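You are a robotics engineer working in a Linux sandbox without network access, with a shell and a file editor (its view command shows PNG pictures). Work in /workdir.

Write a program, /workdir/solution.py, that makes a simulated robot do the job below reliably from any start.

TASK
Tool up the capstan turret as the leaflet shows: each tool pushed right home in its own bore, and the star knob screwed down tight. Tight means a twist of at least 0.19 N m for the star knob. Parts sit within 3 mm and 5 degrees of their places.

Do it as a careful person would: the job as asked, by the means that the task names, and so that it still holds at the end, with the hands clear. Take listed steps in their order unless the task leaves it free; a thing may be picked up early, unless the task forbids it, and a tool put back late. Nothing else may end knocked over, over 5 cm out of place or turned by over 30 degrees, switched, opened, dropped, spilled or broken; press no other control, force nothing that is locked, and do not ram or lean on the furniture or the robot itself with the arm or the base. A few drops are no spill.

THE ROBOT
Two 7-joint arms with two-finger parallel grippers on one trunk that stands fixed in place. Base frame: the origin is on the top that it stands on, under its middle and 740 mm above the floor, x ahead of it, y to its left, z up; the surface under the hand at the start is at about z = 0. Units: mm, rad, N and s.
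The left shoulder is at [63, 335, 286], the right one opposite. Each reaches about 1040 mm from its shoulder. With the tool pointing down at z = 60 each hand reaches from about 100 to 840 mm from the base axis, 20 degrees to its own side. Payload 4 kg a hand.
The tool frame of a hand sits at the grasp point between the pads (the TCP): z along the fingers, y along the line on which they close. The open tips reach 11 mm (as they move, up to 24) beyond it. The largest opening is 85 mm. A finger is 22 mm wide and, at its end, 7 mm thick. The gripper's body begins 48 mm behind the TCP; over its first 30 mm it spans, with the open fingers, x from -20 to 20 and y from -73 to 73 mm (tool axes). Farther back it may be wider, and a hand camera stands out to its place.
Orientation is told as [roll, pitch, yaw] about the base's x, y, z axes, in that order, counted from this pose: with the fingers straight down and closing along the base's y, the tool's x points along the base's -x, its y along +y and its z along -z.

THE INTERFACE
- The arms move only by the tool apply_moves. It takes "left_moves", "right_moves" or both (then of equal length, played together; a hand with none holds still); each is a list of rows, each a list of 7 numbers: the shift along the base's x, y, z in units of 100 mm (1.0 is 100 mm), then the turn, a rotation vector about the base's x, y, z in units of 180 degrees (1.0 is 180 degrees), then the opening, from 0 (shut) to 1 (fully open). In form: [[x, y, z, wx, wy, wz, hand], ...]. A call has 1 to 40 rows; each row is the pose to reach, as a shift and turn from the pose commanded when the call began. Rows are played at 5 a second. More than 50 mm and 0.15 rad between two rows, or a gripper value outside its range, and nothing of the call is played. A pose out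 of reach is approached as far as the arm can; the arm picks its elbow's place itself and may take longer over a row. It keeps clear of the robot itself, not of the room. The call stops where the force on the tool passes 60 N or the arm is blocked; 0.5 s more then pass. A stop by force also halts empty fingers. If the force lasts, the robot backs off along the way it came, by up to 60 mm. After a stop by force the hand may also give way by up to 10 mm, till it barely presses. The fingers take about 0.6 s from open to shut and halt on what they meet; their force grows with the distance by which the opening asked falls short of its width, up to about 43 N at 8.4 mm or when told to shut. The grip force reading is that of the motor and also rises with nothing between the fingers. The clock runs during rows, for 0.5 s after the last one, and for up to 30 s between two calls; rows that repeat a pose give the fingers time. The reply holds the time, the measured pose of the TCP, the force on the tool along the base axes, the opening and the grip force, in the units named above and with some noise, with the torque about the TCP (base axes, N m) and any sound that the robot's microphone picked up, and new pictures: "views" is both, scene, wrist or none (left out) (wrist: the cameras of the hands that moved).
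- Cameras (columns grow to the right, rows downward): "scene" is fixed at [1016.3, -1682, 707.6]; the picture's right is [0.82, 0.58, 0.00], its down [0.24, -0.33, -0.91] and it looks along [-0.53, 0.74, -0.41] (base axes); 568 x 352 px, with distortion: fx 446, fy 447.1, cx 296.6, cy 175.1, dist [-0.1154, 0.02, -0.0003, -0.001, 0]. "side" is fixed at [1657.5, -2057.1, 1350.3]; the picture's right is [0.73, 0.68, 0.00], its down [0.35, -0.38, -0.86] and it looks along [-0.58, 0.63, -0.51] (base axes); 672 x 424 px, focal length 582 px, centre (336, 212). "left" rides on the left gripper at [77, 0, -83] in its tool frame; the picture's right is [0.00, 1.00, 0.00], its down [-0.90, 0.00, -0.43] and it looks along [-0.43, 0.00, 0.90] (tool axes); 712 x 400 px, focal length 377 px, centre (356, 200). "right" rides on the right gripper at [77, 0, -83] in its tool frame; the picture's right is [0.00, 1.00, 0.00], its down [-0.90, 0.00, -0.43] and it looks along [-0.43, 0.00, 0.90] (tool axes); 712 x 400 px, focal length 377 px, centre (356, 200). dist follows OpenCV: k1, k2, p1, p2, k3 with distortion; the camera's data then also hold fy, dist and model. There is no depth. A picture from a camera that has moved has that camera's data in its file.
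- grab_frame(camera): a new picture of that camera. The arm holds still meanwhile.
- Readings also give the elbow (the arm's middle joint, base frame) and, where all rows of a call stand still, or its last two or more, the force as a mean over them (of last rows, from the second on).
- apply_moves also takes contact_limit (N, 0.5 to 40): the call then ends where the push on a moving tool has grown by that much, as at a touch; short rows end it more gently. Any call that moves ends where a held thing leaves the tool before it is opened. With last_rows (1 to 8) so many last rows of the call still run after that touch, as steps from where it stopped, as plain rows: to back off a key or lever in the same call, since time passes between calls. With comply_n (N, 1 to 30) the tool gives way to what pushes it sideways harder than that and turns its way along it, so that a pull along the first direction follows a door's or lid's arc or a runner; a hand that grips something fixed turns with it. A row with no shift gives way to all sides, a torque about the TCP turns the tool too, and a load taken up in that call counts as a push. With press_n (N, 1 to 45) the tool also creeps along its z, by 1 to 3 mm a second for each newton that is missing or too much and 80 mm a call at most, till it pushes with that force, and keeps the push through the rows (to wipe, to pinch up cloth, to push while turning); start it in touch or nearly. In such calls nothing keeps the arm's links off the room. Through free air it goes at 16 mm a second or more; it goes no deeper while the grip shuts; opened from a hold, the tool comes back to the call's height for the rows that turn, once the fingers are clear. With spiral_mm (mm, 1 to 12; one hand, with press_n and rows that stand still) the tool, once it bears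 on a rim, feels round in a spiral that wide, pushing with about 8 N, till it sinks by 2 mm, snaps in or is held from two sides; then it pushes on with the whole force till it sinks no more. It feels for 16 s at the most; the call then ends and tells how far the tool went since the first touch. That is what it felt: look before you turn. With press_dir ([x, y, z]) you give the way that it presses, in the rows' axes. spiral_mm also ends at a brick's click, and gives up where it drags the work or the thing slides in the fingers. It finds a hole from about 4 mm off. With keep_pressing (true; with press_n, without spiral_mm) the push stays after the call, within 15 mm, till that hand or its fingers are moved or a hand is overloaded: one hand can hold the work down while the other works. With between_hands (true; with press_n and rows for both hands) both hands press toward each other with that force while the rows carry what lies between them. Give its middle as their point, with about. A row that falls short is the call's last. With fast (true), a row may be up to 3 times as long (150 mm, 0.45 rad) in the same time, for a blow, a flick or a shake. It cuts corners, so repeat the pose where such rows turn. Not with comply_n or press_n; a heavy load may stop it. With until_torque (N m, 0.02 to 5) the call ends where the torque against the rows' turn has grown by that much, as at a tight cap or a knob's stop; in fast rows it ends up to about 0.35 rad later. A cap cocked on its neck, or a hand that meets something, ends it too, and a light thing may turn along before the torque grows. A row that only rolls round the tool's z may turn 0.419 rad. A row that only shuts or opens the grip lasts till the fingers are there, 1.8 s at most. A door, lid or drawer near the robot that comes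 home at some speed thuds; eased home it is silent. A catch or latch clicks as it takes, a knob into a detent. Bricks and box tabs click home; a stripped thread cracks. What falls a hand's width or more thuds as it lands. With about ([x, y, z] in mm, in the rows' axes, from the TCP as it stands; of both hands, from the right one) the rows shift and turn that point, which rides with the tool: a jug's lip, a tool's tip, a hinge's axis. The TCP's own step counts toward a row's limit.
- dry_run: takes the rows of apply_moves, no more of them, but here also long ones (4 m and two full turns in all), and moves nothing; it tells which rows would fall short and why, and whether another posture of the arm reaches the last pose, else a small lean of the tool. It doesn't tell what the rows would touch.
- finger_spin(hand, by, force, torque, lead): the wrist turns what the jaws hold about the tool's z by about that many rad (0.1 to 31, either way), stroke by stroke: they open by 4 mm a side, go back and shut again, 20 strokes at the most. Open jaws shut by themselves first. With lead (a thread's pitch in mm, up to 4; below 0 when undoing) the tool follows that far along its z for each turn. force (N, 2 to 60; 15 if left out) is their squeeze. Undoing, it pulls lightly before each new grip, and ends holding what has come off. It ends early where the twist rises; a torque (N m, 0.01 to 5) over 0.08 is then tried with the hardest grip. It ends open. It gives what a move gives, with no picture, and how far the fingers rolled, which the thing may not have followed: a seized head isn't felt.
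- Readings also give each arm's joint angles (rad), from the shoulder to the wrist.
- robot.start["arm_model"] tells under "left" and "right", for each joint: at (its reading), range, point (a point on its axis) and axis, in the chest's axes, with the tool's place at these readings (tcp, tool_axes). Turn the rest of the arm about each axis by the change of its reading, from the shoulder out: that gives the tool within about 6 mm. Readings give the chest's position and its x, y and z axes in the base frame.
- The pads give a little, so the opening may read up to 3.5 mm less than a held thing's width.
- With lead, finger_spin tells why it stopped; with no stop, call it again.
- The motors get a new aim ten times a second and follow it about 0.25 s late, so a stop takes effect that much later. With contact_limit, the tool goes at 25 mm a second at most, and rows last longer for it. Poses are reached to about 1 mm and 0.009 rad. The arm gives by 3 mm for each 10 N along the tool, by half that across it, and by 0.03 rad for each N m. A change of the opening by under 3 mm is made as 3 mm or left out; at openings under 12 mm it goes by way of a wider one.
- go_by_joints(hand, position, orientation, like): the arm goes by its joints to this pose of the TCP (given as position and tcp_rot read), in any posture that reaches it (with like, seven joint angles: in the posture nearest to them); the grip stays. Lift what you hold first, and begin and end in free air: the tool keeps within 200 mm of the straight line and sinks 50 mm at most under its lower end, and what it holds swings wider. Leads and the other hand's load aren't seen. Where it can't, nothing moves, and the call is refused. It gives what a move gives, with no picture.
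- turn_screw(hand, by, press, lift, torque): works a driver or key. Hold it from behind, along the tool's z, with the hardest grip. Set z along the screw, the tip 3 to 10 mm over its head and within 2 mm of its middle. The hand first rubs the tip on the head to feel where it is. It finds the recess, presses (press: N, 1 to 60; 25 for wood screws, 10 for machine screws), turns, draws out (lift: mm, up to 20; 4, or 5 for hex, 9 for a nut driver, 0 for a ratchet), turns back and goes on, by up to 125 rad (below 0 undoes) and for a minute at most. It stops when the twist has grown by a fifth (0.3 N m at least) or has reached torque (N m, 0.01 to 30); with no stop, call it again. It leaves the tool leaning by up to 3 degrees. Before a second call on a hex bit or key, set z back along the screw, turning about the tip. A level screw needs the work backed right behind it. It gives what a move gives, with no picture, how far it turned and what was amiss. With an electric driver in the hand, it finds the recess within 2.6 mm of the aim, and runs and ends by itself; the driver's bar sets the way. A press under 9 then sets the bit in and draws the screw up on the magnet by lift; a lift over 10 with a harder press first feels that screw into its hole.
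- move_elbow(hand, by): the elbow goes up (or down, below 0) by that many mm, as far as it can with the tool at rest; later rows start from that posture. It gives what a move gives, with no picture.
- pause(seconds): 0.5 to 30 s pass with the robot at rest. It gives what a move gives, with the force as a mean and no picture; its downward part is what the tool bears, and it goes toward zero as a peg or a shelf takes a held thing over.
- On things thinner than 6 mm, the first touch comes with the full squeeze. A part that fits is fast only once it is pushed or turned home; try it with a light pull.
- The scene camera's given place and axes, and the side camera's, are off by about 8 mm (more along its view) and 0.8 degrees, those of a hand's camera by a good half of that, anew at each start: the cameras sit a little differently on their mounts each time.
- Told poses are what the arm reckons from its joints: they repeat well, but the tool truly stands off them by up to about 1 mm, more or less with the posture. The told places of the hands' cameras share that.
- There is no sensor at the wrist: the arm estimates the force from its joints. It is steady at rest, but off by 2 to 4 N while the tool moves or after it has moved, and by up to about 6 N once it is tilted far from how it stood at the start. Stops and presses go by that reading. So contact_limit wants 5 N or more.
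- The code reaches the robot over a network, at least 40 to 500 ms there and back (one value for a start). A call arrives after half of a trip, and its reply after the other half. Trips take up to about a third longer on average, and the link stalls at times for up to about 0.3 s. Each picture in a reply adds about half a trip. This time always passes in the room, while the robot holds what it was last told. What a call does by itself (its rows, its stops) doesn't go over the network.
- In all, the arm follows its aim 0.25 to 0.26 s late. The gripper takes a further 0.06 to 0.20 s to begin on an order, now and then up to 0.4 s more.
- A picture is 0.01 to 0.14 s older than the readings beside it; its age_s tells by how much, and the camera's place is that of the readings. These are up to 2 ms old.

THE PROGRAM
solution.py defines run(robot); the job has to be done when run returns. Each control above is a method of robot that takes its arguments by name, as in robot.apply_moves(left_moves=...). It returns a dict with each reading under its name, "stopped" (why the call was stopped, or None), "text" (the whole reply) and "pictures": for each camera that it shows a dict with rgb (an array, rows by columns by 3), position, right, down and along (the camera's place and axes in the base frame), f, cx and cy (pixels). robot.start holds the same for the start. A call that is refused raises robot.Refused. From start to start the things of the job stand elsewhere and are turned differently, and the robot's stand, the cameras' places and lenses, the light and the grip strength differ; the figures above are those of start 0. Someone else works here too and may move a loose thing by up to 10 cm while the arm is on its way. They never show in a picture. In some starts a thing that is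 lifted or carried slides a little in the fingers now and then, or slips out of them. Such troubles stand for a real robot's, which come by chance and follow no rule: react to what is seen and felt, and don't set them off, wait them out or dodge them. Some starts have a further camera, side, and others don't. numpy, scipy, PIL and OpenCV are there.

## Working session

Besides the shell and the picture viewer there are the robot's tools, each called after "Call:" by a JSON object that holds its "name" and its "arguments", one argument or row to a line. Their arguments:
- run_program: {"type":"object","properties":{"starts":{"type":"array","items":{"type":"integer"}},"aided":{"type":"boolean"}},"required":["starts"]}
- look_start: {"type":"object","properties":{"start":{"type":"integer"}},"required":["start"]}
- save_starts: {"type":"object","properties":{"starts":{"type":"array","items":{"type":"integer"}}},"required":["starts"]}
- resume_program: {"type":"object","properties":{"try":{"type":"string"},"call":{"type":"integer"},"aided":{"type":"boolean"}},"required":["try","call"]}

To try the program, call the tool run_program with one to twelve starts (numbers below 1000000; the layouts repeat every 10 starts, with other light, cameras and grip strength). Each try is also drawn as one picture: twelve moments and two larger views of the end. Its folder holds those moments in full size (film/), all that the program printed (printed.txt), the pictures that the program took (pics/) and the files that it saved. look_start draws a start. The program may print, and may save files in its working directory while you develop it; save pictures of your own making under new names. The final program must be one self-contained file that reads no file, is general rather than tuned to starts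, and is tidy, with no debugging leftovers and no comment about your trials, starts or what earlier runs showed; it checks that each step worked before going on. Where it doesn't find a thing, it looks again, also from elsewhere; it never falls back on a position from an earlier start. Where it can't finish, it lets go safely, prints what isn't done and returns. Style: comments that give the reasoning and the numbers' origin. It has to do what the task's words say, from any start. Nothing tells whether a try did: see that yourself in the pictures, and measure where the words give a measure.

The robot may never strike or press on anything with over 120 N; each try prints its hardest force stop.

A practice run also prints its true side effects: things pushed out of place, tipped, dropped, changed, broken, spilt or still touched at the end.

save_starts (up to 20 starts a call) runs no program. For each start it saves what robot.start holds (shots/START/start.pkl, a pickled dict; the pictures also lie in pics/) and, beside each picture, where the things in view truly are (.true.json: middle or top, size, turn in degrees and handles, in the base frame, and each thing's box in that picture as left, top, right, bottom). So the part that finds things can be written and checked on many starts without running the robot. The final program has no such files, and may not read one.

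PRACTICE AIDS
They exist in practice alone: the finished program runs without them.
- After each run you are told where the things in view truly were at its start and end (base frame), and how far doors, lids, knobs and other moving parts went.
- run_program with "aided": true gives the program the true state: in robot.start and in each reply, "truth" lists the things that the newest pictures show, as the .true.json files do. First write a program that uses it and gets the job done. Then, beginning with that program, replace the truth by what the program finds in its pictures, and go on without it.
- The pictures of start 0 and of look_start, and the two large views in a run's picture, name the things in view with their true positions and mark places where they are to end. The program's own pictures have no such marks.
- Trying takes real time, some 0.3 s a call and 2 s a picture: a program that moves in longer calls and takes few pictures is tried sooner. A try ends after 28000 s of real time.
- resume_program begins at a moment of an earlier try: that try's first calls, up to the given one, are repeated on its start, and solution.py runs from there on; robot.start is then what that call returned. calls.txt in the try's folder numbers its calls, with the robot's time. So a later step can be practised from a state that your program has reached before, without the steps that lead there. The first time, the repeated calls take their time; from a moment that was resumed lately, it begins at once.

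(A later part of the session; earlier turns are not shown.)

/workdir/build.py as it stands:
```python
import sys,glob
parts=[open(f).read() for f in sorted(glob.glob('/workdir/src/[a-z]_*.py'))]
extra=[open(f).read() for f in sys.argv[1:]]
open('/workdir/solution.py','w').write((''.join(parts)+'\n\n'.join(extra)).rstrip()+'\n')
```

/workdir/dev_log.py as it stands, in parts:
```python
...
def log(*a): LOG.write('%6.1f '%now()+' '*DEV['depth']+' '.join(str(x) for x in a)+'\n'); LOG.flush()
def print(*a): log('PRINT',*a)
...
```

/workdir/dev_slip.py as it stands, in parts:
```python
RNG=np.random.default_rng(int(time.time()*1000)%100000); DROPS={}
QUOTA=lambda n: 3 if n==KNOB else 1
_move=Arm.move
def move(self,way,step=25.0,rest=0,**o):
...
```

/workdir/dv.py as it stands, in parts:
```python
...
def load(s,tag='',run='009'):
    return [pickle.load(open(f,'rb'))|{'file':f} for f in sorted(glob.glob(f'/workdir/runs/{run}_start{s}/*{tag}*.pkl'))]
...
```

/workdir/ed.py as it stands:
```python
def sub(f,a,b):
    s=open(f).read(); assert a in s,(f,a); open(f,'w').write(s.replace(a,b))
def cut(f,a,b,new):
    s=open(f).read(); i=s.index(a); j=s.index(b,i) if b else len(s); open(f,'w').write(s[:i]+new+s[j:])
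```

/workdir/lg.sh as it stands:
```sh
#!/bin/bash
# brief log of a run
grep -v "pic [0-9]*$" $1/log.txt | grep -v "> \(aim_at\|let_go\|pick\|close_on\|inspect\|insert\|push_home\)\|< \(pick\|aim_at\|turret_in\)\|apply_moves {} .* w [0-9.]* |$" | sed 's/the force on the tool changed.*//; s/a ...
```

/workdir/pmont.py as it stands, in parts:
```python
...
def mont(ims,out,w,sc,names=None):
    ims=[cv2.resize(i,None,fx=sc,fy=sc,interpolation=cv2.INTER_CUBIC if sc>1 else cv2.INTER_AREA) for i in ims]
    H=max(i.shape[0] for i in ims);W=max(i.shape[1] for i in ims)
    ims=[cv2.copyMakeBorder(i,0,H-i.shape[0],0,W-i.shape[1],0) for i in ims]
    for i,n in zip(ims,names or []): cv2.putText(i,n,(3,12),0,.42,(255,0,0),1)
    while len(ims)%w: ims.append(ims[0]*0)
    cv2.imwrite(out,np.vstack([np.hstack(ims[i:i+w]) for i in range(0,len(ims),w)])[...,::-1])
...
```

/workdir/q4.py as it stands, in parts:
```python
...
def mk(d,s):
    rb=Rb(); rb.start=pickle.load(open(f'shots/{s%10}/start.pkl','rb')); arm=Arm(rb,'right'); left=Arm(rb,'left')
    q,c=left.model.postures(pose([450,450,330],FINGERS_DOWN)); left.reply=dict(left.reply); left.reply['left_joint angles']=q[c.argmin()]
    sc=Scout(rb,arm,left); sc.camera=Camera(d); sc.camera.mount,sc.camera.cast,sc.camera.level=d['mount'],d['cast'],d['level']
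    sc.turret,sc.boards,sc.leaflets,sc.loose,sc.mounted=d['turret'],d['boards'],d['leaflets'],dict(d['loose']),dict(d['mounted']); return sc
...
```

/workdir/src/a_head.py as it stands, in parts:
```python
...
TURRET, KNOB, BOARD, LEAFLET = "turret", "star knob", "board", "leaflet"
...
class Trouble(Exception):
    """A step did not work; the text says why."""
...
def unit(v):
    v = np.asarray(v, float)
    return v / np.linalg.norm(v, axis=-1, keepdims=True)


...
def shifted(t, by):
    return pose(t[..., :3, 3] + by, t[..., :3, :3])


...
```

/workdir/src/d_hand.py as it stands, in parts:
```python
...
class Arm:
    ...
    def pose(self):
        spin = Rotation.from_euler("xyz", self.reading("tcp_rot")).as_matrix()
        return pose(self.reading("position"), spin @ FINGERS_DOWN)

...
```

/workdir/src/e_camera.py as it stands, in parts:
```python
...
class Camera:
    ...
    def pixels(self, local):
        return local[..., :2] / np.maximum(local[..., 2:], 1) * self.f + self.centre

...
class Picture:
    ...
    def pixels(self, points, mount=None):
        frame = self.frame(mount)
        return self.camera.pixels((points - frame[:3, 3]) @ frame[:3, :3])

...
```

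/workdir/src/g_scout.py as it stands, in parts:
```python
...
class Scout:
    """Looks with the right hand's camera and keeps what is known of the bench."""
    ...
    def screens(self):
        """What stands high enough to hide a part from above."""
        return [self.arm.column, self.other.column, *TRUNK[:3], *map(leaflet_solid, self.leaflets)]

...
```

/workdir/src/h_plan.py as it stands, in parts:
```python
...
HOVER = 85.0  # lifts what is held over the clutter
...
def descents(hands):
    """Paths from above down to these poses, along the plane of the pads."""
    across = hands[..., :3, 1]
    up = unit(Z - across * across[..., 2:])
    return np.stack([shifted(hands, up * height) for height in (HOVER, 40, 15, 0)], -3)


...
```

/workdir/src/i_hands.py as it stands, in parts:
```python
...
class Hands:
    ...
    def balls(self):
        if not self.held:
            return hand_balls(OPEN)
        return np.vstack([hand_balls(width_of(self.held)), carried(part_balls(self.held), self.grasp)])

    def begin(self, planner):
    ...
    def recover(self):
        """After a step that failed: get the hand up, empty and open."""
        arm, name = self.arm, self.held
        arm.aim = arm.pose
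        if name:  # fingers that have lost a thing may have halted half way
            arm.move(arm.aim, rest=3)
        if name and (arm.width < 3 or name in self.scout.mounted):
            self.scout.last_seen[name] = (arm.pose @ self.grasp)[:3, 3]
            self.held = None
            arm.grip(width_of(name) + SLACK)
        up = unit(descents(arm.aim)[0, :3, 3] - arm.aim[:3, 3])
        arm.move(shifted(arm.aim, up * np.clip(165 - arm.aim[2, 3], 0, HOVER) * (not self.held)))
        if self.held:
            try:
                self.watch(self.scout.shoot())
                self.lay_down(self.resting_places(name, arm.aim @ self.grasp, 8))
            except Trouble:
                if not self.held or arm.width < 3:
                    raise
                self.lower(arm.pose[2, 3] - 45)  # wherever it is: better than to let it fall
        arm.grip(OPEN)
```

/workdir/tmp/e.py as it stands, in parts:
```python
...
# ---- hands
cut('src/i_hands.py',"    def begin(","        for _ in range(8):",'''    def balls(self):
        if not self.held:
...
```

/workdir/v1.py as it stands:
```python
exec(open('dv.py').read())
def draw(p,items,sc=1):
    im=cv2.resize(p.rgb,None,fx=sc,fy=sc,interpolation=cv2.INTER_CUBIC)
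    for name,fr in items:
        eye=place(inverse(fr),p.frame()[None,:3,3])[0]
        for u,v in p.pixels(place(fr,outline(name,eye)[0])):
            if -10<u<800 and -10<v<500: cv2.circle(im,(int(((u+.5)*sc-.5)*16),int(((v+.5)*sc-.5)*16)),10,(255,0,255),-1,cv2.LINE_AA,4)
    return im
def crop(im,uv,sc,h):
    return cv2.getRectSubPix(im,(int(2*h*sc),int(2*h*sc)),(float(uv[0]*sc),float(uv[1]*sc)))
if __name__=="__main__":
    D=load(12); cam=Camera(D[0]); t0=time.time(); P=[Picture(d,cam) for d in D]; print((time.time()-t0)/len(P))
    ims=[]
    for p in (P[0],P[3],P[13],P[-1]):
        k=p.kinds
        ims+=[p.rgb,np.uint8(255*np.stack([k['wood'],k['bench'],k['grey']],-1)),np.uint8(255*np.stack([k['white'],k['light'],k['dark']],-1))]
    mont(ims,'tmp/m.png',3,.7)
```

View /workdir/tmp/m15.png

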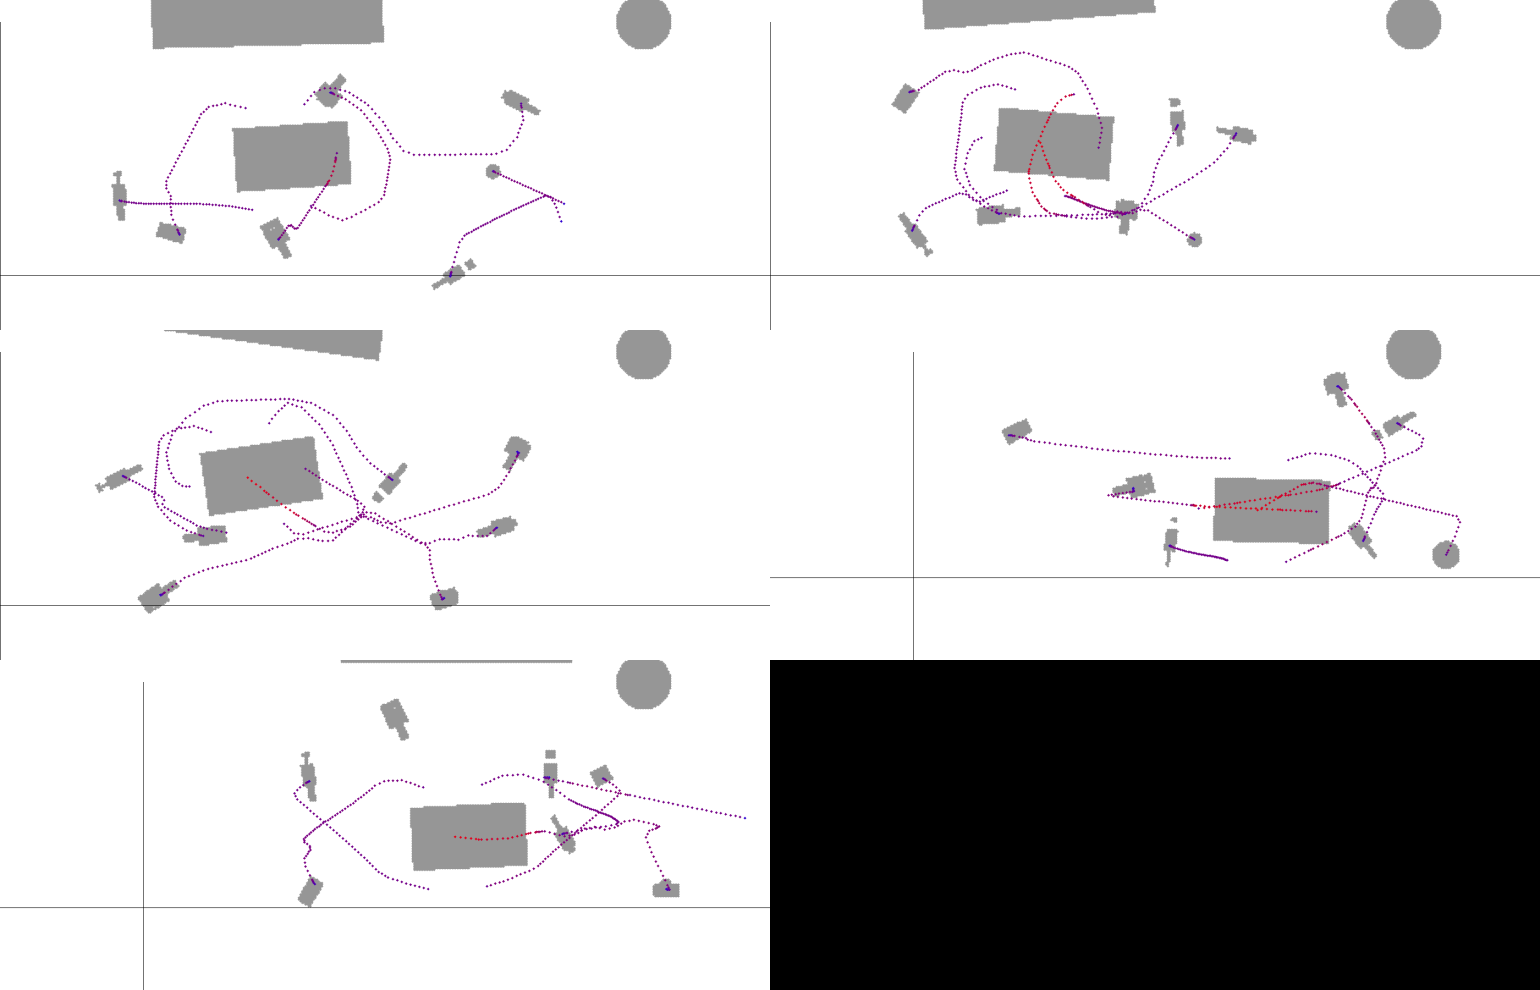

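```bash
cd /workdir && PYTHONPATH=. python - <<'EOF'
from ed import *
f='src/i_hands.py'
cut(f,'        up = unit(descents(arm.aim)','        if self.held:\n            try','''        if not self.held:
            up = unit(descents(arm.aim)[0, :3, 3] - arm.aim[:3, 3])
            arm.move(shifted(arm.aim, up * np.clip(165 - arm.aim[2, 3], 0, HOVER)))
''')
sub(f,'        if self.held:\n            try','        else:\n            try')
sub('dev_slip.py','3 if n==KNOB','2 if n==KNOB')
EOF
cat >> dev_slip.py <<'EOF'
_loc=Scout.locate
def loc(self,name):
    if DEV.setdefault('lost',{}).get(name,0)>=1: raise Trouble('dev: gave up on '+name)
    try: return _loc(self,name)
    except Trouble: DEV['lost'][name]=1; raise
Scout.locate=loc
EOF
cat > ev.sh <<'EOF'
#!/bin/bash
for d in runs/$1_*; do echo == $d; grep -h "DROP\|LANDED\|PRINT\|END\|DRY\|Error\|carry way None" $d/log.txt | grep -v "dev drop\|dev: gave" | sed 's/; trying again//; s/PRINT//; s/right hand would fall short//; s/stopped in row [0-9]* (right hand)//; s/; the commanded pose.*//' | cut -c1-130 | awk '{k=$0; sub(/^ *[0-9.]+ +/,"",k); c[k]++; if(c[k]<2) print}' | tr -s ' '; done
EOF
chmod +x ev.sh; python build.py dev_log.py dev_slip.py && python -c "import solution" && rm -f log.txt
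```

```text
(no output)
```

Call:
{"name": "run_program", "arguments": {
  "starts": [28,24,25,21],
  "aided": true
}}

```text
start 28: the program ran to its end; ended at 2126 s after 843 calls; force stops 0; side effects: none; picture: runs/019_start28/film.png
truly, at the start (base frame, mm): capstan turret middle [200.0, -276.0, 49.0], turned 89.0 degrees; stock stop middle [344.0, -442.0, 13.0], turned 172.0 degrees; countersink middle [132.0, -36.0, 26.0], turned -59.0 degrees; drill chuck middle [148.0, -728.0, 29.0], turned 118.0 degrees; tap holder middle [332.0, -100.0, 27.0], turned -143.0 degrees; knurling head middle [245.0, -510.0, 20.0], turned 103.0 degrees; die holder middle [69.0, -138.0, 21.0], turned -163.0 degrees; star knob middle [368.0, 59.0, 14.0], turned -58.0 degrees; turret parts board middle [237.0, -634.0, 8.0], turned 102.0 degrees; turret parts board middle [214.0, -5.0, 8.0], turned 91.0 degrees
truly, at the end (base frame, mm): capstan turret middle [284.0, -259.0, 49.0], turned 94.0 degrees; stock stop middle [346.0, -314.0, 64.0], turned -26.0 degrees; countersink middle [290.0, -349.0, 64.0], turned -86.0 degrees; drill chuck middle [123.0, -360.0, 17.0], turned -147.0 degrees; tap holder middle [220.0, -251.0, 63.0], turned 154.0 degrees; knurling head middle [282.0, -224.0, 63.0], turned 94.0 degrees; die holder middle [330.0, -254.0, 64.0], turned 34.0 degrees; star knob middle [287.0, -264.0, 106.0], turned -86.0 degrees; turret parts board middle [214.0, -5.0, 8.0], turned 91.0 degrees; brown postal box inner wall middle [352.0, 520.0, 2.0], turned to 0.0 degrees (shut 90.0, open 0.0); brown postal box wall top middle [330.0, 520.0, 2.0], turned to 0.0 degrees (shut 90.0, open 0.0); brown postal box left front ear middle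 [308.0, 420.0, 2.0], turned to 0.0 degrees (shut 90.0, open 0.0); brown postal box front wall middle [308.0, 520.0, 2.0], turned to -0.0 degrees (shut 90.0, open 0.0); brown postal box right front ear middle [309.0, 620.0, 2.0], turned to 0.0 degrees (shut 90.0, open 0.0); brown postal box left side middle [217.0, 419.0, 2.0], turned to 0.0 degrees (shut 90.0, open 0.0); brown postal box middle [217.0, 520.0, 2.0], turned 90.0 degrees
truly, parts that move: brown postal box inner wall turns from 90 (shut) to 0 (open) degrees: 0 at the start, 0 to 0 on the way, 0 at the end; brown postal box wall top turns from 90 (shut) to 0 (open) degrees: 0 at the start, 0 to 0 on the way, 0 at the end; brown postal box left front ear turns from 90 (shut) to 0 (open) degrees: 0 at the start, 0 to 0 on the way, 0 at the end; brown postal box front wall turns from 90 (shut) to 0 (open) degrees: -0 at the start, -0 to -0 on the way, -0 at the end; brown postal box right front ear turns from 90 (shut) to 0 (open) degrees: 0 at the start, 0 to 0 on the way, 0 at the end; brown postal box left side turns from 90 (shut) to 0 (open) degrees: 0 at the start, 0 to 0 on the way, 0 at the end; brown postal box right side turns from 90 (shut) to 0 (open) degrees: 0 at the start, 0 to 0 on the way, 0 at the end; brown postal box left lid wing turns from 90 (shut) to 0 (open) degrees: 0 at the start, 0 to 0 on the way, 0 at the end

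start 24: the program ran to its end; ended at 1576 s after 667 calls; force stops 0; side effects: turret knurling head on the floor; picture: runs/019_start24/film.png
truly, at the start (base frame, mm): capstan turret middle [246.0, -636.0, 49.0], turned 86.0 degrees; stock stop middle [114.0, -765.0, 13.0], turned 121.0 degrees; countersink middle [365.0, -664.0, 14.0], turned -77.0 degrees; drill chuck middle [432.0, -842.0, 17.0], turned -95.0 degrees; tap holder middle [120.0, -588.0, 15.0], turned 46.0 degrees; knurling head middle [411.0, -750.0, 19.0], turned -6.0 degrees; die holder middle [236.0, -438.0, 33.0], turned -121.0 degrees; star knob middle [386.0, -297.0, 25.0], turned 97.0 degrees; turret leaflet middle [-72.0, -632.0, 133.0], turned 83.0 degrees; brown postal box left front ear middle [358.0, 70.0, 2.0], turned to 0.0 degrees (shut 90.0, open 0.0); brown postal box left side middle [267.0, 69.0, 2.0], turned to 0.0 degrees (shut 90.0, open 0.0); brown postal box inner wall middle [402.0, 170.0, 2.0], turned to 0.0 degrees (shut 90.0, open 0.0); brown postal box wall top middle [380.0, 170.0, 2.0], turned to 0.0 degrees (shut 90.0, open 0.0)
truly, at the end (base frame, mm): capstan turret middle [246.0, -636.0, 49.0], turned 86.0 degrees; stock stop middle [300.0, -698.0, 63.0], turned -34.0 degrees; countersink middle [240.0, -726.0, 63.0], turned -94.0 degrees; drill chuck middle [184.0, -691.0, 64.0], turned -154.0 degrees; tap holder middle [183.0, -620.0, 63.0], turned 146.0 degrees; knurling head middle [1047.0, -618.0, -721.0], turned 78.0 degrees; die holder middle [292.0, -637.0, 64.0], turned 26.0 degrees; star knob middle [260.0, -626.0, 106.0], turned 16.0 degrees; vee block middle [360.0, 390.0, 13.0], turned 96.0 degrees; turret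 parts board middle [285.0, -972.0, 8.0], turned 100.0 degrees; turret leaflet middle [-72.0, -632.0, 133.0], turned 83.0 degrees; setting block middle [260.0, 400.0, 10.0], turned 85.0 degrees; brown postal box right front ear middle [358.0, 270.0, 2.0], turned to 0.0 degrees (shut 90.0, open 0.0); brown postal box right side middle [267.0, 271.0, 2.0], turned to 0.0 degrees (shut 90.0, open 0.0); brown postal box inner wall middle [402.0, 170.0, 2.0], turned to 0.0 degrees (shut 90.0, open 0.0); slip gauge case middle [160.0, 395.0, 11.0], turned 93.0 degrees
truly, parts that move: brown postal box left front ear turns from 90 (shut) to 0 (open) degrees: 0 at the start, 0 to 0 on the way, 0 at the end; brown postal box left side turns from 90 (shut) to 0 (open) degrees: 0 at the start, 0 to 0 on the way, 0 at the end; brown postal box inner wall turns from 90 (shut) to 0 (open) degrees: 0 at the start, 0 to 0 on the way, 0 at the end; brown postal box wall top turns from 90 (shut) to 0 (open) degrees: 0 at the start, 0 to 0 on the way, 0 at the end; brown postal box front wall turns from 90 (shut) to 0 (open) degrees: -0 at the start, -0 to -0 on the way, -0 at the end; brown postal box right front ear turns from 90 (shut) to 0 (open) degrees: 0 at the start, 0 to 0 on the way, 0 at the end; brown postal box right side turns from 90 (shut) to 0 (open) degrees: 0 at the start, 0 to 0 on the way, 0 at the end; brown postal box left back ear turns from 90 (shut) to 0 (open) degrees: 0 at the start, 0 to 0 on the way, 0 at the end

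start 25: the program ran to its end; ended at 1588 s after 650 calls; force stops 0; side effects: none; picture: runs/019_start25/film.png
truly, at the start (base frame, mm): capstan turret middle [244.0, -639.0, 49.0], turned 94.0 degrees; stock stop middle [316.0, -953.0, 25.0], turned -176.0 degrees; countersink middle [459.0, -347.0, 14.0], turned 122.0 degrees; drill chuck middle [384.0, -852.0, 29.0], turned -105.0 degrees; tap holder middle [141.0, -235.0, 15.0], turned -118.0 degrees; knurling head middle [395.0, -664.0, 19.0], turned -151.0 degrees; die holder middle [123.0, -566.0, 21.0], turned -39.0 degrees; star knob middle [271.0, -274.0, 25.0], turned 47.0 degrees; turret parts board middle [256.0, -950.0, 8.0], turned 87.0 degrees; turret leaflet middle [-47.0, -686.0, 133.0], turned 91.0 degrees; brown postal box left front ear middle [358.0, 70.0, 2.0], turned to 0.0 degrees (shut 90.0, open 0.0); brown postal box left side middle [267.0, 69.0, 2.0], turned to 0.0 degrees (shut 90.0, open 0.0); brown postal box inner wall middle [402.0, 170.0, 2.0], turned to 0.0 degrees (shut 90.0, open 0.0); brown postal box wall top middle [380.0, 170.0, 2.0], turned to 0.0 degrees (shut 90.0, open 0.0); brown postal box front wall middle [357.0, 170.0, 2.0], turned to -0.0 degrees (shut 90.0, open 0.0)
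truly, at the end (base frame, mm): capstan turret middle [243.0, -639.0, 49.0], turned 94.0 degrees; stock stop middle [306.0, -694.0, 63.0], turned -26.0 degrees; countersink middle [249.0, -729.0, 64.0], turned -86.0 degrees; drill chuck middle [189.0, -702.0, 63.0], turned -146.0 degrees; tap holder middle [179.0, -632.0, 63.0], turned 154.0 degrees; knurling head middle [241.0, -605.0, 63.0], turned 94.0 degrees; die holder middle [289.0, -635.0, 64.0], turned 34.0 degrees; star knob middle [245.0, -664.0, 101.0], turned 156.0 degrees; vee block middle [360.0, 390.0, 13.0], turned 96.0 degrees; turret parts board middle [291.0, -359.0, 8.0], turned 95.0 degrees; setting block middle [260.0, 400.0, 10.0], turned 85.0 degrees; brown postal box right front ear middle [358.0, 270.0, 2.0], turned to 0.0 degrees (shut 90.0, open 0.0); brown postal box right side middle [267.0, 271.0, 2.0], turned to 0.0 degrees (shut 90.0, open 0.0); brown postal box inner wall middle [402.0, 170.0, 2.0], turned to 0.0 degrees (shut 90.0, open 0.0); slip gauge case middle [160.0, 395.0, 11.0], turned 93.0 degrees; brown postal box wall top middle [380.0, 170.0, 2.0], turned to 0.0 degrees (shut 90.0, open 0.0)
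truly, parts that move: brown postal box left front ear turns from 90 (shut) to 0 (open) degrees: 0 at the start, 0 to 0 on the way, 0 at the end; brown postal box left side turns from 90 (shut) to 0 (open) degrees: 0 at the start, 0 to 0 on the way, 0 at the end; brown postal box inner wall turns from 90 (shut) to 0 (open) degrees: 0 at the start, 0 to 0 on the way, 0 at the end; brown postal box wall top turns from 90 (shut) to 0 (open) degrees: 0 at the start, 0 to 0 on the way, 0 at the end; brown postal box front wall turns from 90 (shut) to 0 (open) degrees: -0 at the start, -0 to -0 on the way, -0 at the end; brown postal box right front ear turns from 90 (shut) to 0 (open) degrees: 0 at the start, 0 to 0 on the way, 0 at the end; brown postal box right side turns from 90 (shut) to 0 (open) degrees: 0 at the start, 0 to 0 on the way, 0 at the end; brown postal box left back ear turns from 90 (shut) to 0 (open) degrees: 0 at the start, 0 to 0 on the way, 0 at the end

start 21: the program ran to its end; ended at 2538 s after 971 calls; force stops 0; side effects: none; picture: runs/019_start21/film.png
truly, at the start (base frame, mm): capstan turret middle [221.0, -685.0, 49.0], turned 97.0 degrees; stock stop middle [155.0, -1068.0, 25.0], turned -137.0 degrees; countersink middle [179.0, -362.0, 26.0], turned 23.0 degrees; drill chuck middle [384.0, -746.0, 17.0], turned -60.0 degrees; tap holder middle [430.0, -307.0, 15.0], turned 131.0 degrees; knurling head middle [363.0, -1003.0, 31.0], turned -134.0 degrees; die holder middle [414.0, -484.0, 33.0], turned 29.0 degrees; star knob middle [320.0, -392.0, 25.0], turned 31.0 degrees; turret parts board middle [279.0, -396.0, 8.0], turned 97.0 degrees; brown postal box left front ear middle [358.0, 70.0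, 2.0], turned to 0.0 degrees (shut 90.0, open 0.0); brown postal box left side middle [267.0, 69.0, 2.0], turned to 0.0 degrees (shut 90.0, open 0.0)
truly, at the end (base frame, mm): capstan turret middle [220.0, -685.0, 49.0], turned 97.0 degrees; stock stop middle [285.0, -737.0, 63.0], turned -23.0 degrees; countersink middle [231.0, -775.0, 64.0], turned -83.0 degrees; drill chuck middle [169.0, -750.0, 63.0], turned -143.0 degrees; tap holder middle [156.0, -681.0, 63.0], turned 157.0 degrees; knurling head middle [216.0, -651.0, 63.0], turned 97.0 degrees; die holder middle [362.0, -549.0, 31.0], turned -77.0 degrees; star knob middle [240.0, -702.0, 101.0], turned -21.0 degrees; turret leaflet middle [-69.0, -700.0, 133.0], turned 103.0 degrees; vee block middle [360.0, 390.0, 13.0], turned 96.0 degrees; turret parts board middle [278.0, -396.0, 8.0], turned 97.0 degrees; setting block middle [260.0, 400.0, 10.0], turned 85.0 degrees; brown postal box right front ear middle [358.0, 270.0, 2.0], turned to 0.0 degrees (shut 90.0, open 0.0); brown postal box right side middle [267.0, 271.0, 2.0], turned to 0.0 degrees (shut 90.0, open 0.0); brown postal box inner wall middle [402.0, 170.0, 2.0], turned to 0.0 degrees (shut 90.0, open 0.0); slip gauge case middle [160.0, 395.0, 11.0], turned 93.0 degrees
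truly, parts that move: brown postal box left front ear turns from 90 (shut) to 0 (open) degrees: 0 at the start, 0 to 0 on the way, 0 at the end; brown postal box left side turns from 90 (shut) to 0 (open) degrees: 0 at the start, 0 to 0 on the way, 0 at the end; brown postal box inner wall turns from 90 (shut) to 0 (open) degrees: 0 at the start, 0 to 0 on the way, 0 at the end; brown postal box wall top turns from 90 (shut) to 0 (open) degrees: 0 at the start, 0 to 0 on the way, 0 at the end; brown postal box front wall turns from 90 (shut) to 0 (open) degrees: -0 at the start, -0 to -0 on the way, -0 at the end; brown postal box right front ear turns from 90 (shut) to 0 (open) degrees: 0 at the start, 0 to 0 on the way, 0 at the end; brown postal box right side turns from 90 (shut) to 0 (open) degrees: 0 at the start, 0 to 0 on the way, 0 at the end; brown postal box left back ear turns from 90 (shut) to 0 (open) degrees: 0 at the start, 0 to 0 on the way, 0 at the end
```

```bash
cd /workdir; ./ev.sh 019
```

```text
== runs/019_start21
 231.5 DROP drill chuck row 37/53 at [ 195. -852. 72.]
 246.0 LANDED drill chuck [168.0, -819.0, 17.0] -154.0
 356.3 DROP die holder row 23/40 at [ 330. -568. 76.]
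 370.1 LANDED die holder [362.0, -549.0, 31.0] 18.0
 872.0 the die holder can't be made out
 947.6 DROP knurling head row 55/67 at [ 292. -613. 76.]
 964.0 LANDED knurling head [399.0, -697.0, 19.0] 11.0
1206.6 DROP countersink row 25/76 at [ 272. -479. 70.]
1221.1 LANDED countersink [279.0, -482.0, 26.0] -5.0
1341.2 DROP stock stop row 6/62 at [ 162. -1054. 69.]
1354.9 LANDED stock stop [164.0, -1067.0, 25.0] -141.0
1530.4 DROP tap holder row 19/94 at [ 329. -182. 70.]
1544.6 LANDED tap holder [305.0, -168.0, 15.0] 154.0
1693.9 the tap holder is not in its place
1952.6 DROP star knob row 55/59 at [ 240. -701. 134.]
1967.3 LANDED star knob [240.0, -702.0, 101.0] -21.0
2488.3 the star knob can't be made out
2537.2 not done: die holder, star knob
2537.2 END cpu 249 pics 225 calls 713
== runs/019_start24
 213.3 DROP countersink row 30/42 at [ 282. -819. 69.]
 226.1 LANDED countersink [222.0, -800.0, 14.0] -95.0
 330.7 DROP tap holder row 27/38 at [ 142. -604. 70.]
 344.8 LANDED tap holder [132.0, -585.0, 15.0] 119.0
 440.6 DROP stock stop row 18/56 at [ 155. -853. 68.]
 454.0 LANDED stock stop [152.0, -865.0, 17.0] 92.0
 562.6 DROP knurling head row 25/50 at [ 368. -636. 75.]
 576.5 LANDED knurling head [1047.0, -618.0, -721.0] 78.0
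 724.2 the knurling head is not to be found
 775.9 DROP die holder row 56/60 at [ 343. -607. 76.]
 791.7 LANDED die holder [342.0, -610.0, 21.0] 28.0
 894.6 DROP drill chuck row 42/60 at [ 165. -800. 72.]
 908.9 LANDED drill chuck [137.0, -801.0, 17.0] -134.0
1175.1 DROP star knob row 48/59 at [ 255. -586. 121.]
1188.8 LANDED star knob [256.0, -586.0, 43.0] 32.0
1224.8 DROP star knob row 18/24 at [ 248. -634. 134.]
1237.8 LANDED star knob [260.0, -626.0, 106.0] 16.0
1541.2 the star knob can't be made out
1575.5 not done: knurling head, star knob
1575.5 END cpu 178 pics 148 calls 490
== runs/019_start25
 194.1 DROP knurling head row 20/51 at [ 364. -622. 74.]
 206.7 LANDED knurling head [362.0, -621.0, 19.0] 160.0
 329.4 DROP die holder row 27/57 at [ 255. -460. 76.]
 342.3 LANDED die holder [255.0, -459.0, 33.0] -17.0
 430.8 DROP drill chuck row 14/49 at [ 316. -853. 72.]
 443.2 LANDED drill chuck [310.0, -860.0, 29.0] -115.0
 537.6 DROP stock stop row 8/53 at [ 325. -940. 68.]
 551.6 LANDED stock stop [350.0, -751.0, 13.0] -174.0
 745.4 DROP countersink row 74/110 at [ 376. -654. 94.]
 759.4 LANDED countersink [359.0, -661.0, 14.0] -124.0
 925.9 DROP tap holder row 10/90 at [ 314. -129. 71.]
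 938.2 LANDED tap holder [304.0, -114.0, 15.0] 125.0
 966.7 the tap holder did not get to its place (: the held thing left the tool
1233.4 DROP star knob row 85/93 at [ 271. -625. 128.]
1246.2 LANDED star knob [267.0, -638.0, 106.0] -19.0
1282.8 DROP star knob row 24/31 at [ 250. -661. 136.]
1295.7 LANDED star knob [265.0, -650.0, 106.0] -68.0
1587.4 all six tools are home and the star knob is tight
1587.4 END cpu 161 pics 130 calls 481
== runs/019_start28
 270.4 DROP stock stop row 45/48 at [ 380. -333. 68.]
 283.1 LANDED stock stop [383.0, -328.0, 13.0] -60.0
 377.1 DROP tap holder row 40/49 at [ 167. -187. 73.]
 389.6 LANDED tap holder [116.0, -192.0, 15.0] -132.0
 675.4 DROP die holder row 8/88 at [ 8. 175. 77.]
 688.7 LANDED die holder [13.0, 173.0, 21.0] 147.0
 821.1 DROP countersink row 66/73 at [ 290. -385. 111.]
 833.4 LANDED countersink [277.0, -385.0, 24.0] -82.0
 914.1 the turret is not where it was
 973.4 DROP drill chuck row 37/53 at [ 189. -455. 74.]
 986.8 LANDED drill chuck [122.0, -360.0, 17.0] -148.0
 992.8 no grasp brings the drill chuck to its place
1043.0 DROP knurling head row 46/72 at [ 274. -344. 135.]
1056.6 LANDED knurling head [151.0, -514.0, 19.0] 39.0
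1116.7 DRY RUN FAILS 35 : row 8, 9, 10, 11, 12, 13, 14, 15, 16, 17, 18, 19, 20, 21, 22, 23, 24, 25, 26, 27, 28, 29, 30, 31, 32, 
1120.6 the knurling head can't be brought to its place as it is held
1163.0 the hand finds no place to look from
1297.3 the countersink is not in its place
1506.1 DROP star knob row 60/66 at [ 267. -253. 134.]
1518.0 LANDED star knob [266.0, -264.0, 101.0] -90.0
1562.2 DROP star knob row 14/18 at [ 281. -280. 133.]
1574.3 LANDED star knob [287.0, -264.0, 106.0] -86.0
2104.3 the star knob can't be made out
2125.9 not done: drill chuck, knurling head, star knob
2125.9 END cpu 255 pics 189 calls 619
```

```bash
cd /workdir && ./lg.sh runs/019_start28 | awk '($1>860 && $1<935) || ($1>1056 && $1<1310)' | grep -v "caught\|held_part\|> recover\|TRUTH" | cut -c1-150 | head -70; echo; ./lg.sh runs/019_start21 | awk '($1>1640 && $1<1730)' | cut -c1-150 | head -20
```

```text
 868.2   < begin Plan(grasp [20.   0.  13.4] rpy[ 0.2  0.  -0. ] goal [ 287.9 -332.7   62.3] rpy[-12.    0.  -86.5])
 874.8     {'cl': 10.0} p [ 276.8 -394.    33.2] F [ 0.5 -2.3  1.7] T [0.17 0.2  0.36] w 36.5 |
 876.0   carry way 16 z 75..118
 885.4    {'cl': 14.0} p [ 295.3 -400.6   83.1] F [-0.7  0.9  1.4] T [-0.14 -0.17  0.2 ] w 27.5 |
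 886.5    {'cl': 14.0} p [ 295.4 -400.6   75. ] F [-2.7 -1.7  0.3] T [ 0.17 -0.3   0.25] w 27.5 |
 891.3    {'cl': 8.0} p [ 292.8 -379.2   76.4] F [-0.6 -0.8 -0.8] T [ 0.23 -0.1   0.13] w 27.5 | stopped in row 7 (right hand): 
 894.7    {'press_n': 10, 'spiral_mm': 2.5} p [ 292.9 -364.9   77.9] F [ 0.  -0.6 -1.6] T [ 0.2  -0.13  0.06] w 27.5 | the right tool went since the f
 896.0     {'cl': 11.0} p [ 292.9 -364.9   77.9] F [ 0.  -1.5 -1.4] T [ 0.25 -0.15  0.02] w 27.5 | stopped in row 3 (right hand): 
 901.8     {'cl': 9.0} p [ 292.  -351.7   77.4] F [ 0.7 -9.1 -0.6] T [ 0.16 -0.11  0.  ] w 27.5 |
 902.6     {'cl': 9.0} p [ 292.  -351.7   77.4] F [ -0.4 -12.1  -0.4] T [ 0.29 -0.2  -0.08] w 27.5 |
 914.1 PRINT the turret is not where it was; trying again
 916.1 > refit_turret
 931.4 < refit_turret ['Picture', 'Picture']
 931.4 > fit_tool drill chuck
 931.4  > locate drill chuck
1056.6    LANDED knurling head [151.0, -514.0, 19.0] 39.0
1066.3   < study None
1066.3   > search knurling head [ 274.72 -333.8    25.  ] []
1073.1   < search [ 148.83 -510.97   20.11]
1087.4   < study [ 143.2 -518.4   18.6] rpy[23.2 -0.4 38.7]
1108.7   < begin Plan(grasp [15.3  0.  28.3] rpy[ 23.2 -40.    0. ] goal [ 281.5 -233.    62.3] rpy[ 0.  -0.  93.5])
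1115.2     {'cl': 10.0} p [ 167.7 -502.4   29.9] F [-0.5 -1.5  4.7] T [ 0.57 -0.56 -0.03] w 47.4 |
1116.7   carry way 115 z 70..110
1116.7   DRY RUN FAILS 35 right hand would fall short: row 8, 9, 10, 11, 12, 13, 14, 15, 16, 17, 18, 19, 20, 21, 22, 23, 24, 25, 26, 27, 28, 29, 30, 3
1120.6   < begin None
1120.6 PRINT the knurling head can't be brought to its place as it is held; trying again
1122.5  > lay_down Goals
1122.5   carry way 80 z 48..130
1133.3    {'cl': 14.0} p [ 258.5 -649.5   86.9] F [-0.5 -0.7 -0.6] T [ 0.44 -0.08  0.06] w 37.1 |
1141.6    {'cl': 14.0} p [ 184.5 -707.8   86.5] F [ 0.5 -2.   1.5] T [0.35 0.75 0.34] w 37.1 |
1150.2    {'cl': 14.0} p [   6.3 -654.7   87.4] F [ 2.  -1.1 -0.2] T [-0.17  0.24  0.49] w 37.1 |
1153.8    {'cl': 14.0} p [ -15.4 -674.8   47.8] F [ 1.3 -1.3  0.9] T [-0.21 -0.13  0.22] w 37.1 |
1154.6    {'cl': 7.0} p [ -15.3 -674.9   48.1] F [ 1.1 -1.3  0.8] T [-0.2  -0.16  0.2 ] w 37.1 |
1158.7    {'cl': 6.0} p [ -15.6 -675.1   30.4] F [ 3.7 -1.4  0.3] T [-0.26  0.27  0.55] w 37.1 | stopped in row 17 (right hand): 
1163.0 > fit_tool drill chuck
1163.0  > locate drill chuck
1163.0 PRINT the hand finds no place to look from; trying again
1170.8 > fit_tool knurling head
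1170.8  > locate knurling head
1188.5   < study [ -19.6 -643.8   17.8] rpy[178.7   0.6 -91.3]
1195.3   < begin Plan(grasp [20.   0.   9.5] rpy[178.7   0.    0. ] goal [ 281.5 -233.    62.3] rpy[-180.    -0.    93.5])
1201.9     {'cl': 10.0} p [ -21.  -662.2   27.1] F [-1.  -1.   4.3] T [0.36 0.01 0.05] w 47.4 |
1203.6   carry way 93 z 43..143
1213.6    {'cl': 14.0} p [ 111.6 -691.3   82.8] F [-0.1 -0.4 -1.2] T [ 0.15  0.1  -0.13] w 37.1 |
1221.8    {'cl': 14.0} p [ 220.3 -539.8   83.4] F [-0.5 -0.5 -0.6] T [ 0.11 -0.1   0.2 ] w 37.1 |
1230.3    {'cl': 14.0} p [ 288.4 -384.5  130.6] F [ 0.3 -1.3 -0.5] T [ 0.31  0.08 -0.01] w 37.1 |
1240.5    {'cl': 14.0} p [ 277.5 -164.8  118.8] F [-1.5 -2.  -0.4] T [ 0.32 -0.29  0.01] w 37.1 |
1243.3    {'cl': 14.0} p [ 276.9 -165.6   70.6] F [-0.4 -2.3  0.5] T [0.31 0.05 0.18] w 37.1 |
1248.3    {'cl': 8.0} p [ 279.7 -188.3   71.9] F [-2.5 -0.6  0.3] T [ 0.23 -0.2   0.24] w 37.1 | stopped in row 8 (right hand): 
1252.0    {'press_n': 10, 'spiral_mm': 2.5} p [ 280.7 -215.3   73.1] F [-1.1  0.7 -0.4] T [0.   0.   0.14] w 37.1 | the right tool went since the firs
1253.8     {'cl': 9.0} p [ 280.8 -215.3   73.2] F [-2.4  7.2 -1. ] T [-0.02  0.02  0.06] w 37.1 |
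1274.3 PRINT the turret is not where it was; trying again
1276.5 > refit_turret
1288.3 < refit_turret ['Picture', 'Picture']
1288.3 > fit_tool countersink
1297.3   < mounted_part [0.386, '[-50.6   0.2  64.1] rpy[   0.     0.5 -179.9]']
1297.3 PRINT the countersink is not in its place; trying again
1299.4 > fit_tool countersink
1299.4  > locate countersink

1642.8   < mounted_part [0.444, '[33.6 57.9 62.6] rpy[-0.   0.6 60. ]']
1642.8  < inspect [16.927, -0.0]
1642.8  > take_hold tap holder [ 176.8 -688.9   62.9] rpy[ -0.    0.6 156.8]
1660.3   < begin Plan(grasp [20.   0.   7.3] rpy[-0.  0.  0.] goal [ 176.8 -688.9   62.9] rpy[ -0.    0.6 156.8])
1667.8     {'cl': 10.0} p [ 143.7 -674.2   68.5] F [-2.5 -1.3  1.7] T [ 0.38 -0.29  0.12] w 39.8 |
1671.7    {'cl': 11.0} p [ 143.9 -675.3   69.4] F [-0.6 -1.9  2.4] T [ 0.12 -0.06  0.06] w 29.2 | stopped in row 3 (right hand): 
1674.5    {'cl': 9.0} p [ 144.  -675.3   69.3] F [-2.2 -3.1  1.8] T [ 0.16 -0.14 -0.22] w 29.2 | stopped in row 11 (right hand): 
1693.9   < mounted_part [0.388, '[33.1 57.9 62.7] rpy[ 0.   0.9 60.6]']
1693.9 PRINT the tap holder is not in its place; trying again
1693.9 > recover
1696.9 > fit_tool tap holder
1696.9  > locate tap holder
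1711.2   < study [ 162.1 -682.3   62.5] rpy[ -2.3   4.5 157. ]
1711.2  < caught True
1718.9   < mounted_part [0.488, '[33.4 57.4 62. ] rpy[-0.   1.5 59.8]']
1718.9  < inspect [16.423, -0.0]
1718.9  > take_hold tap holder [ 176.6 -688.9   62.3] rpy[ -0.    1.5 156.5]
```

```bash
cd /workdir && cat > tmp/t.py <<'EOF'
exec(open('q4.py').read().rsplit("if __name__",1)[0])
ims=[]
for s,n,c in [(21,KNOB,(240,-702,101)),(24,KNOB,(260,-626,106)),(28,KNOB,(287,-264,106)),(21,'die holder',(362,-549,31))]:
    c=np.array(c,float); k=0
    for f in sorted(glob.glob(f'runs/019_start{s}/*.pkl')):
        d=pickle.load(open(f,'rb')); t=[t for t in d['truth'] or [] if t['name']==n and np.linalg.norm(np.array(t['centre'])-c)<3]
        if t and not d['held'] and 'locate' in f:
            sc=mk(d,s); p=Picture(d,sc.camera,sc.screens()); k+=1
            ims.append(crop(draw(p,[],2),p.pixels(c[None])[0],2,75)); print(f,end=' ')
            if k==4: break
    print()
mont(ims,'tmp/m.png',4,1)
EOF
python tmp/t.py
```

```text
runs/019_start21/164_locate.pkl runs/019_start21/165_locate.pkl runs/019_start21/166_locate.pkl runs/019_start21/167_locate.pkl 
runs/019_start24/107_locate.pkl runs/019_start24/108_locate.pkl runs/019_start24/109_locate.pkl runs/019_start24/110_locate.pkl 
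runs/019_start28/129_locate.pkl runs/019_start28/130_locate.pkl runs/019_start28/131_locate.pkl runs/019_start28/132_locate.pkl 
runs/019_start21/029_locate.pkl runs/019_start21/030_locate.pkl runs/019_start21/031_locate.pkl runs/019_start21/046_locate.pkl 
```

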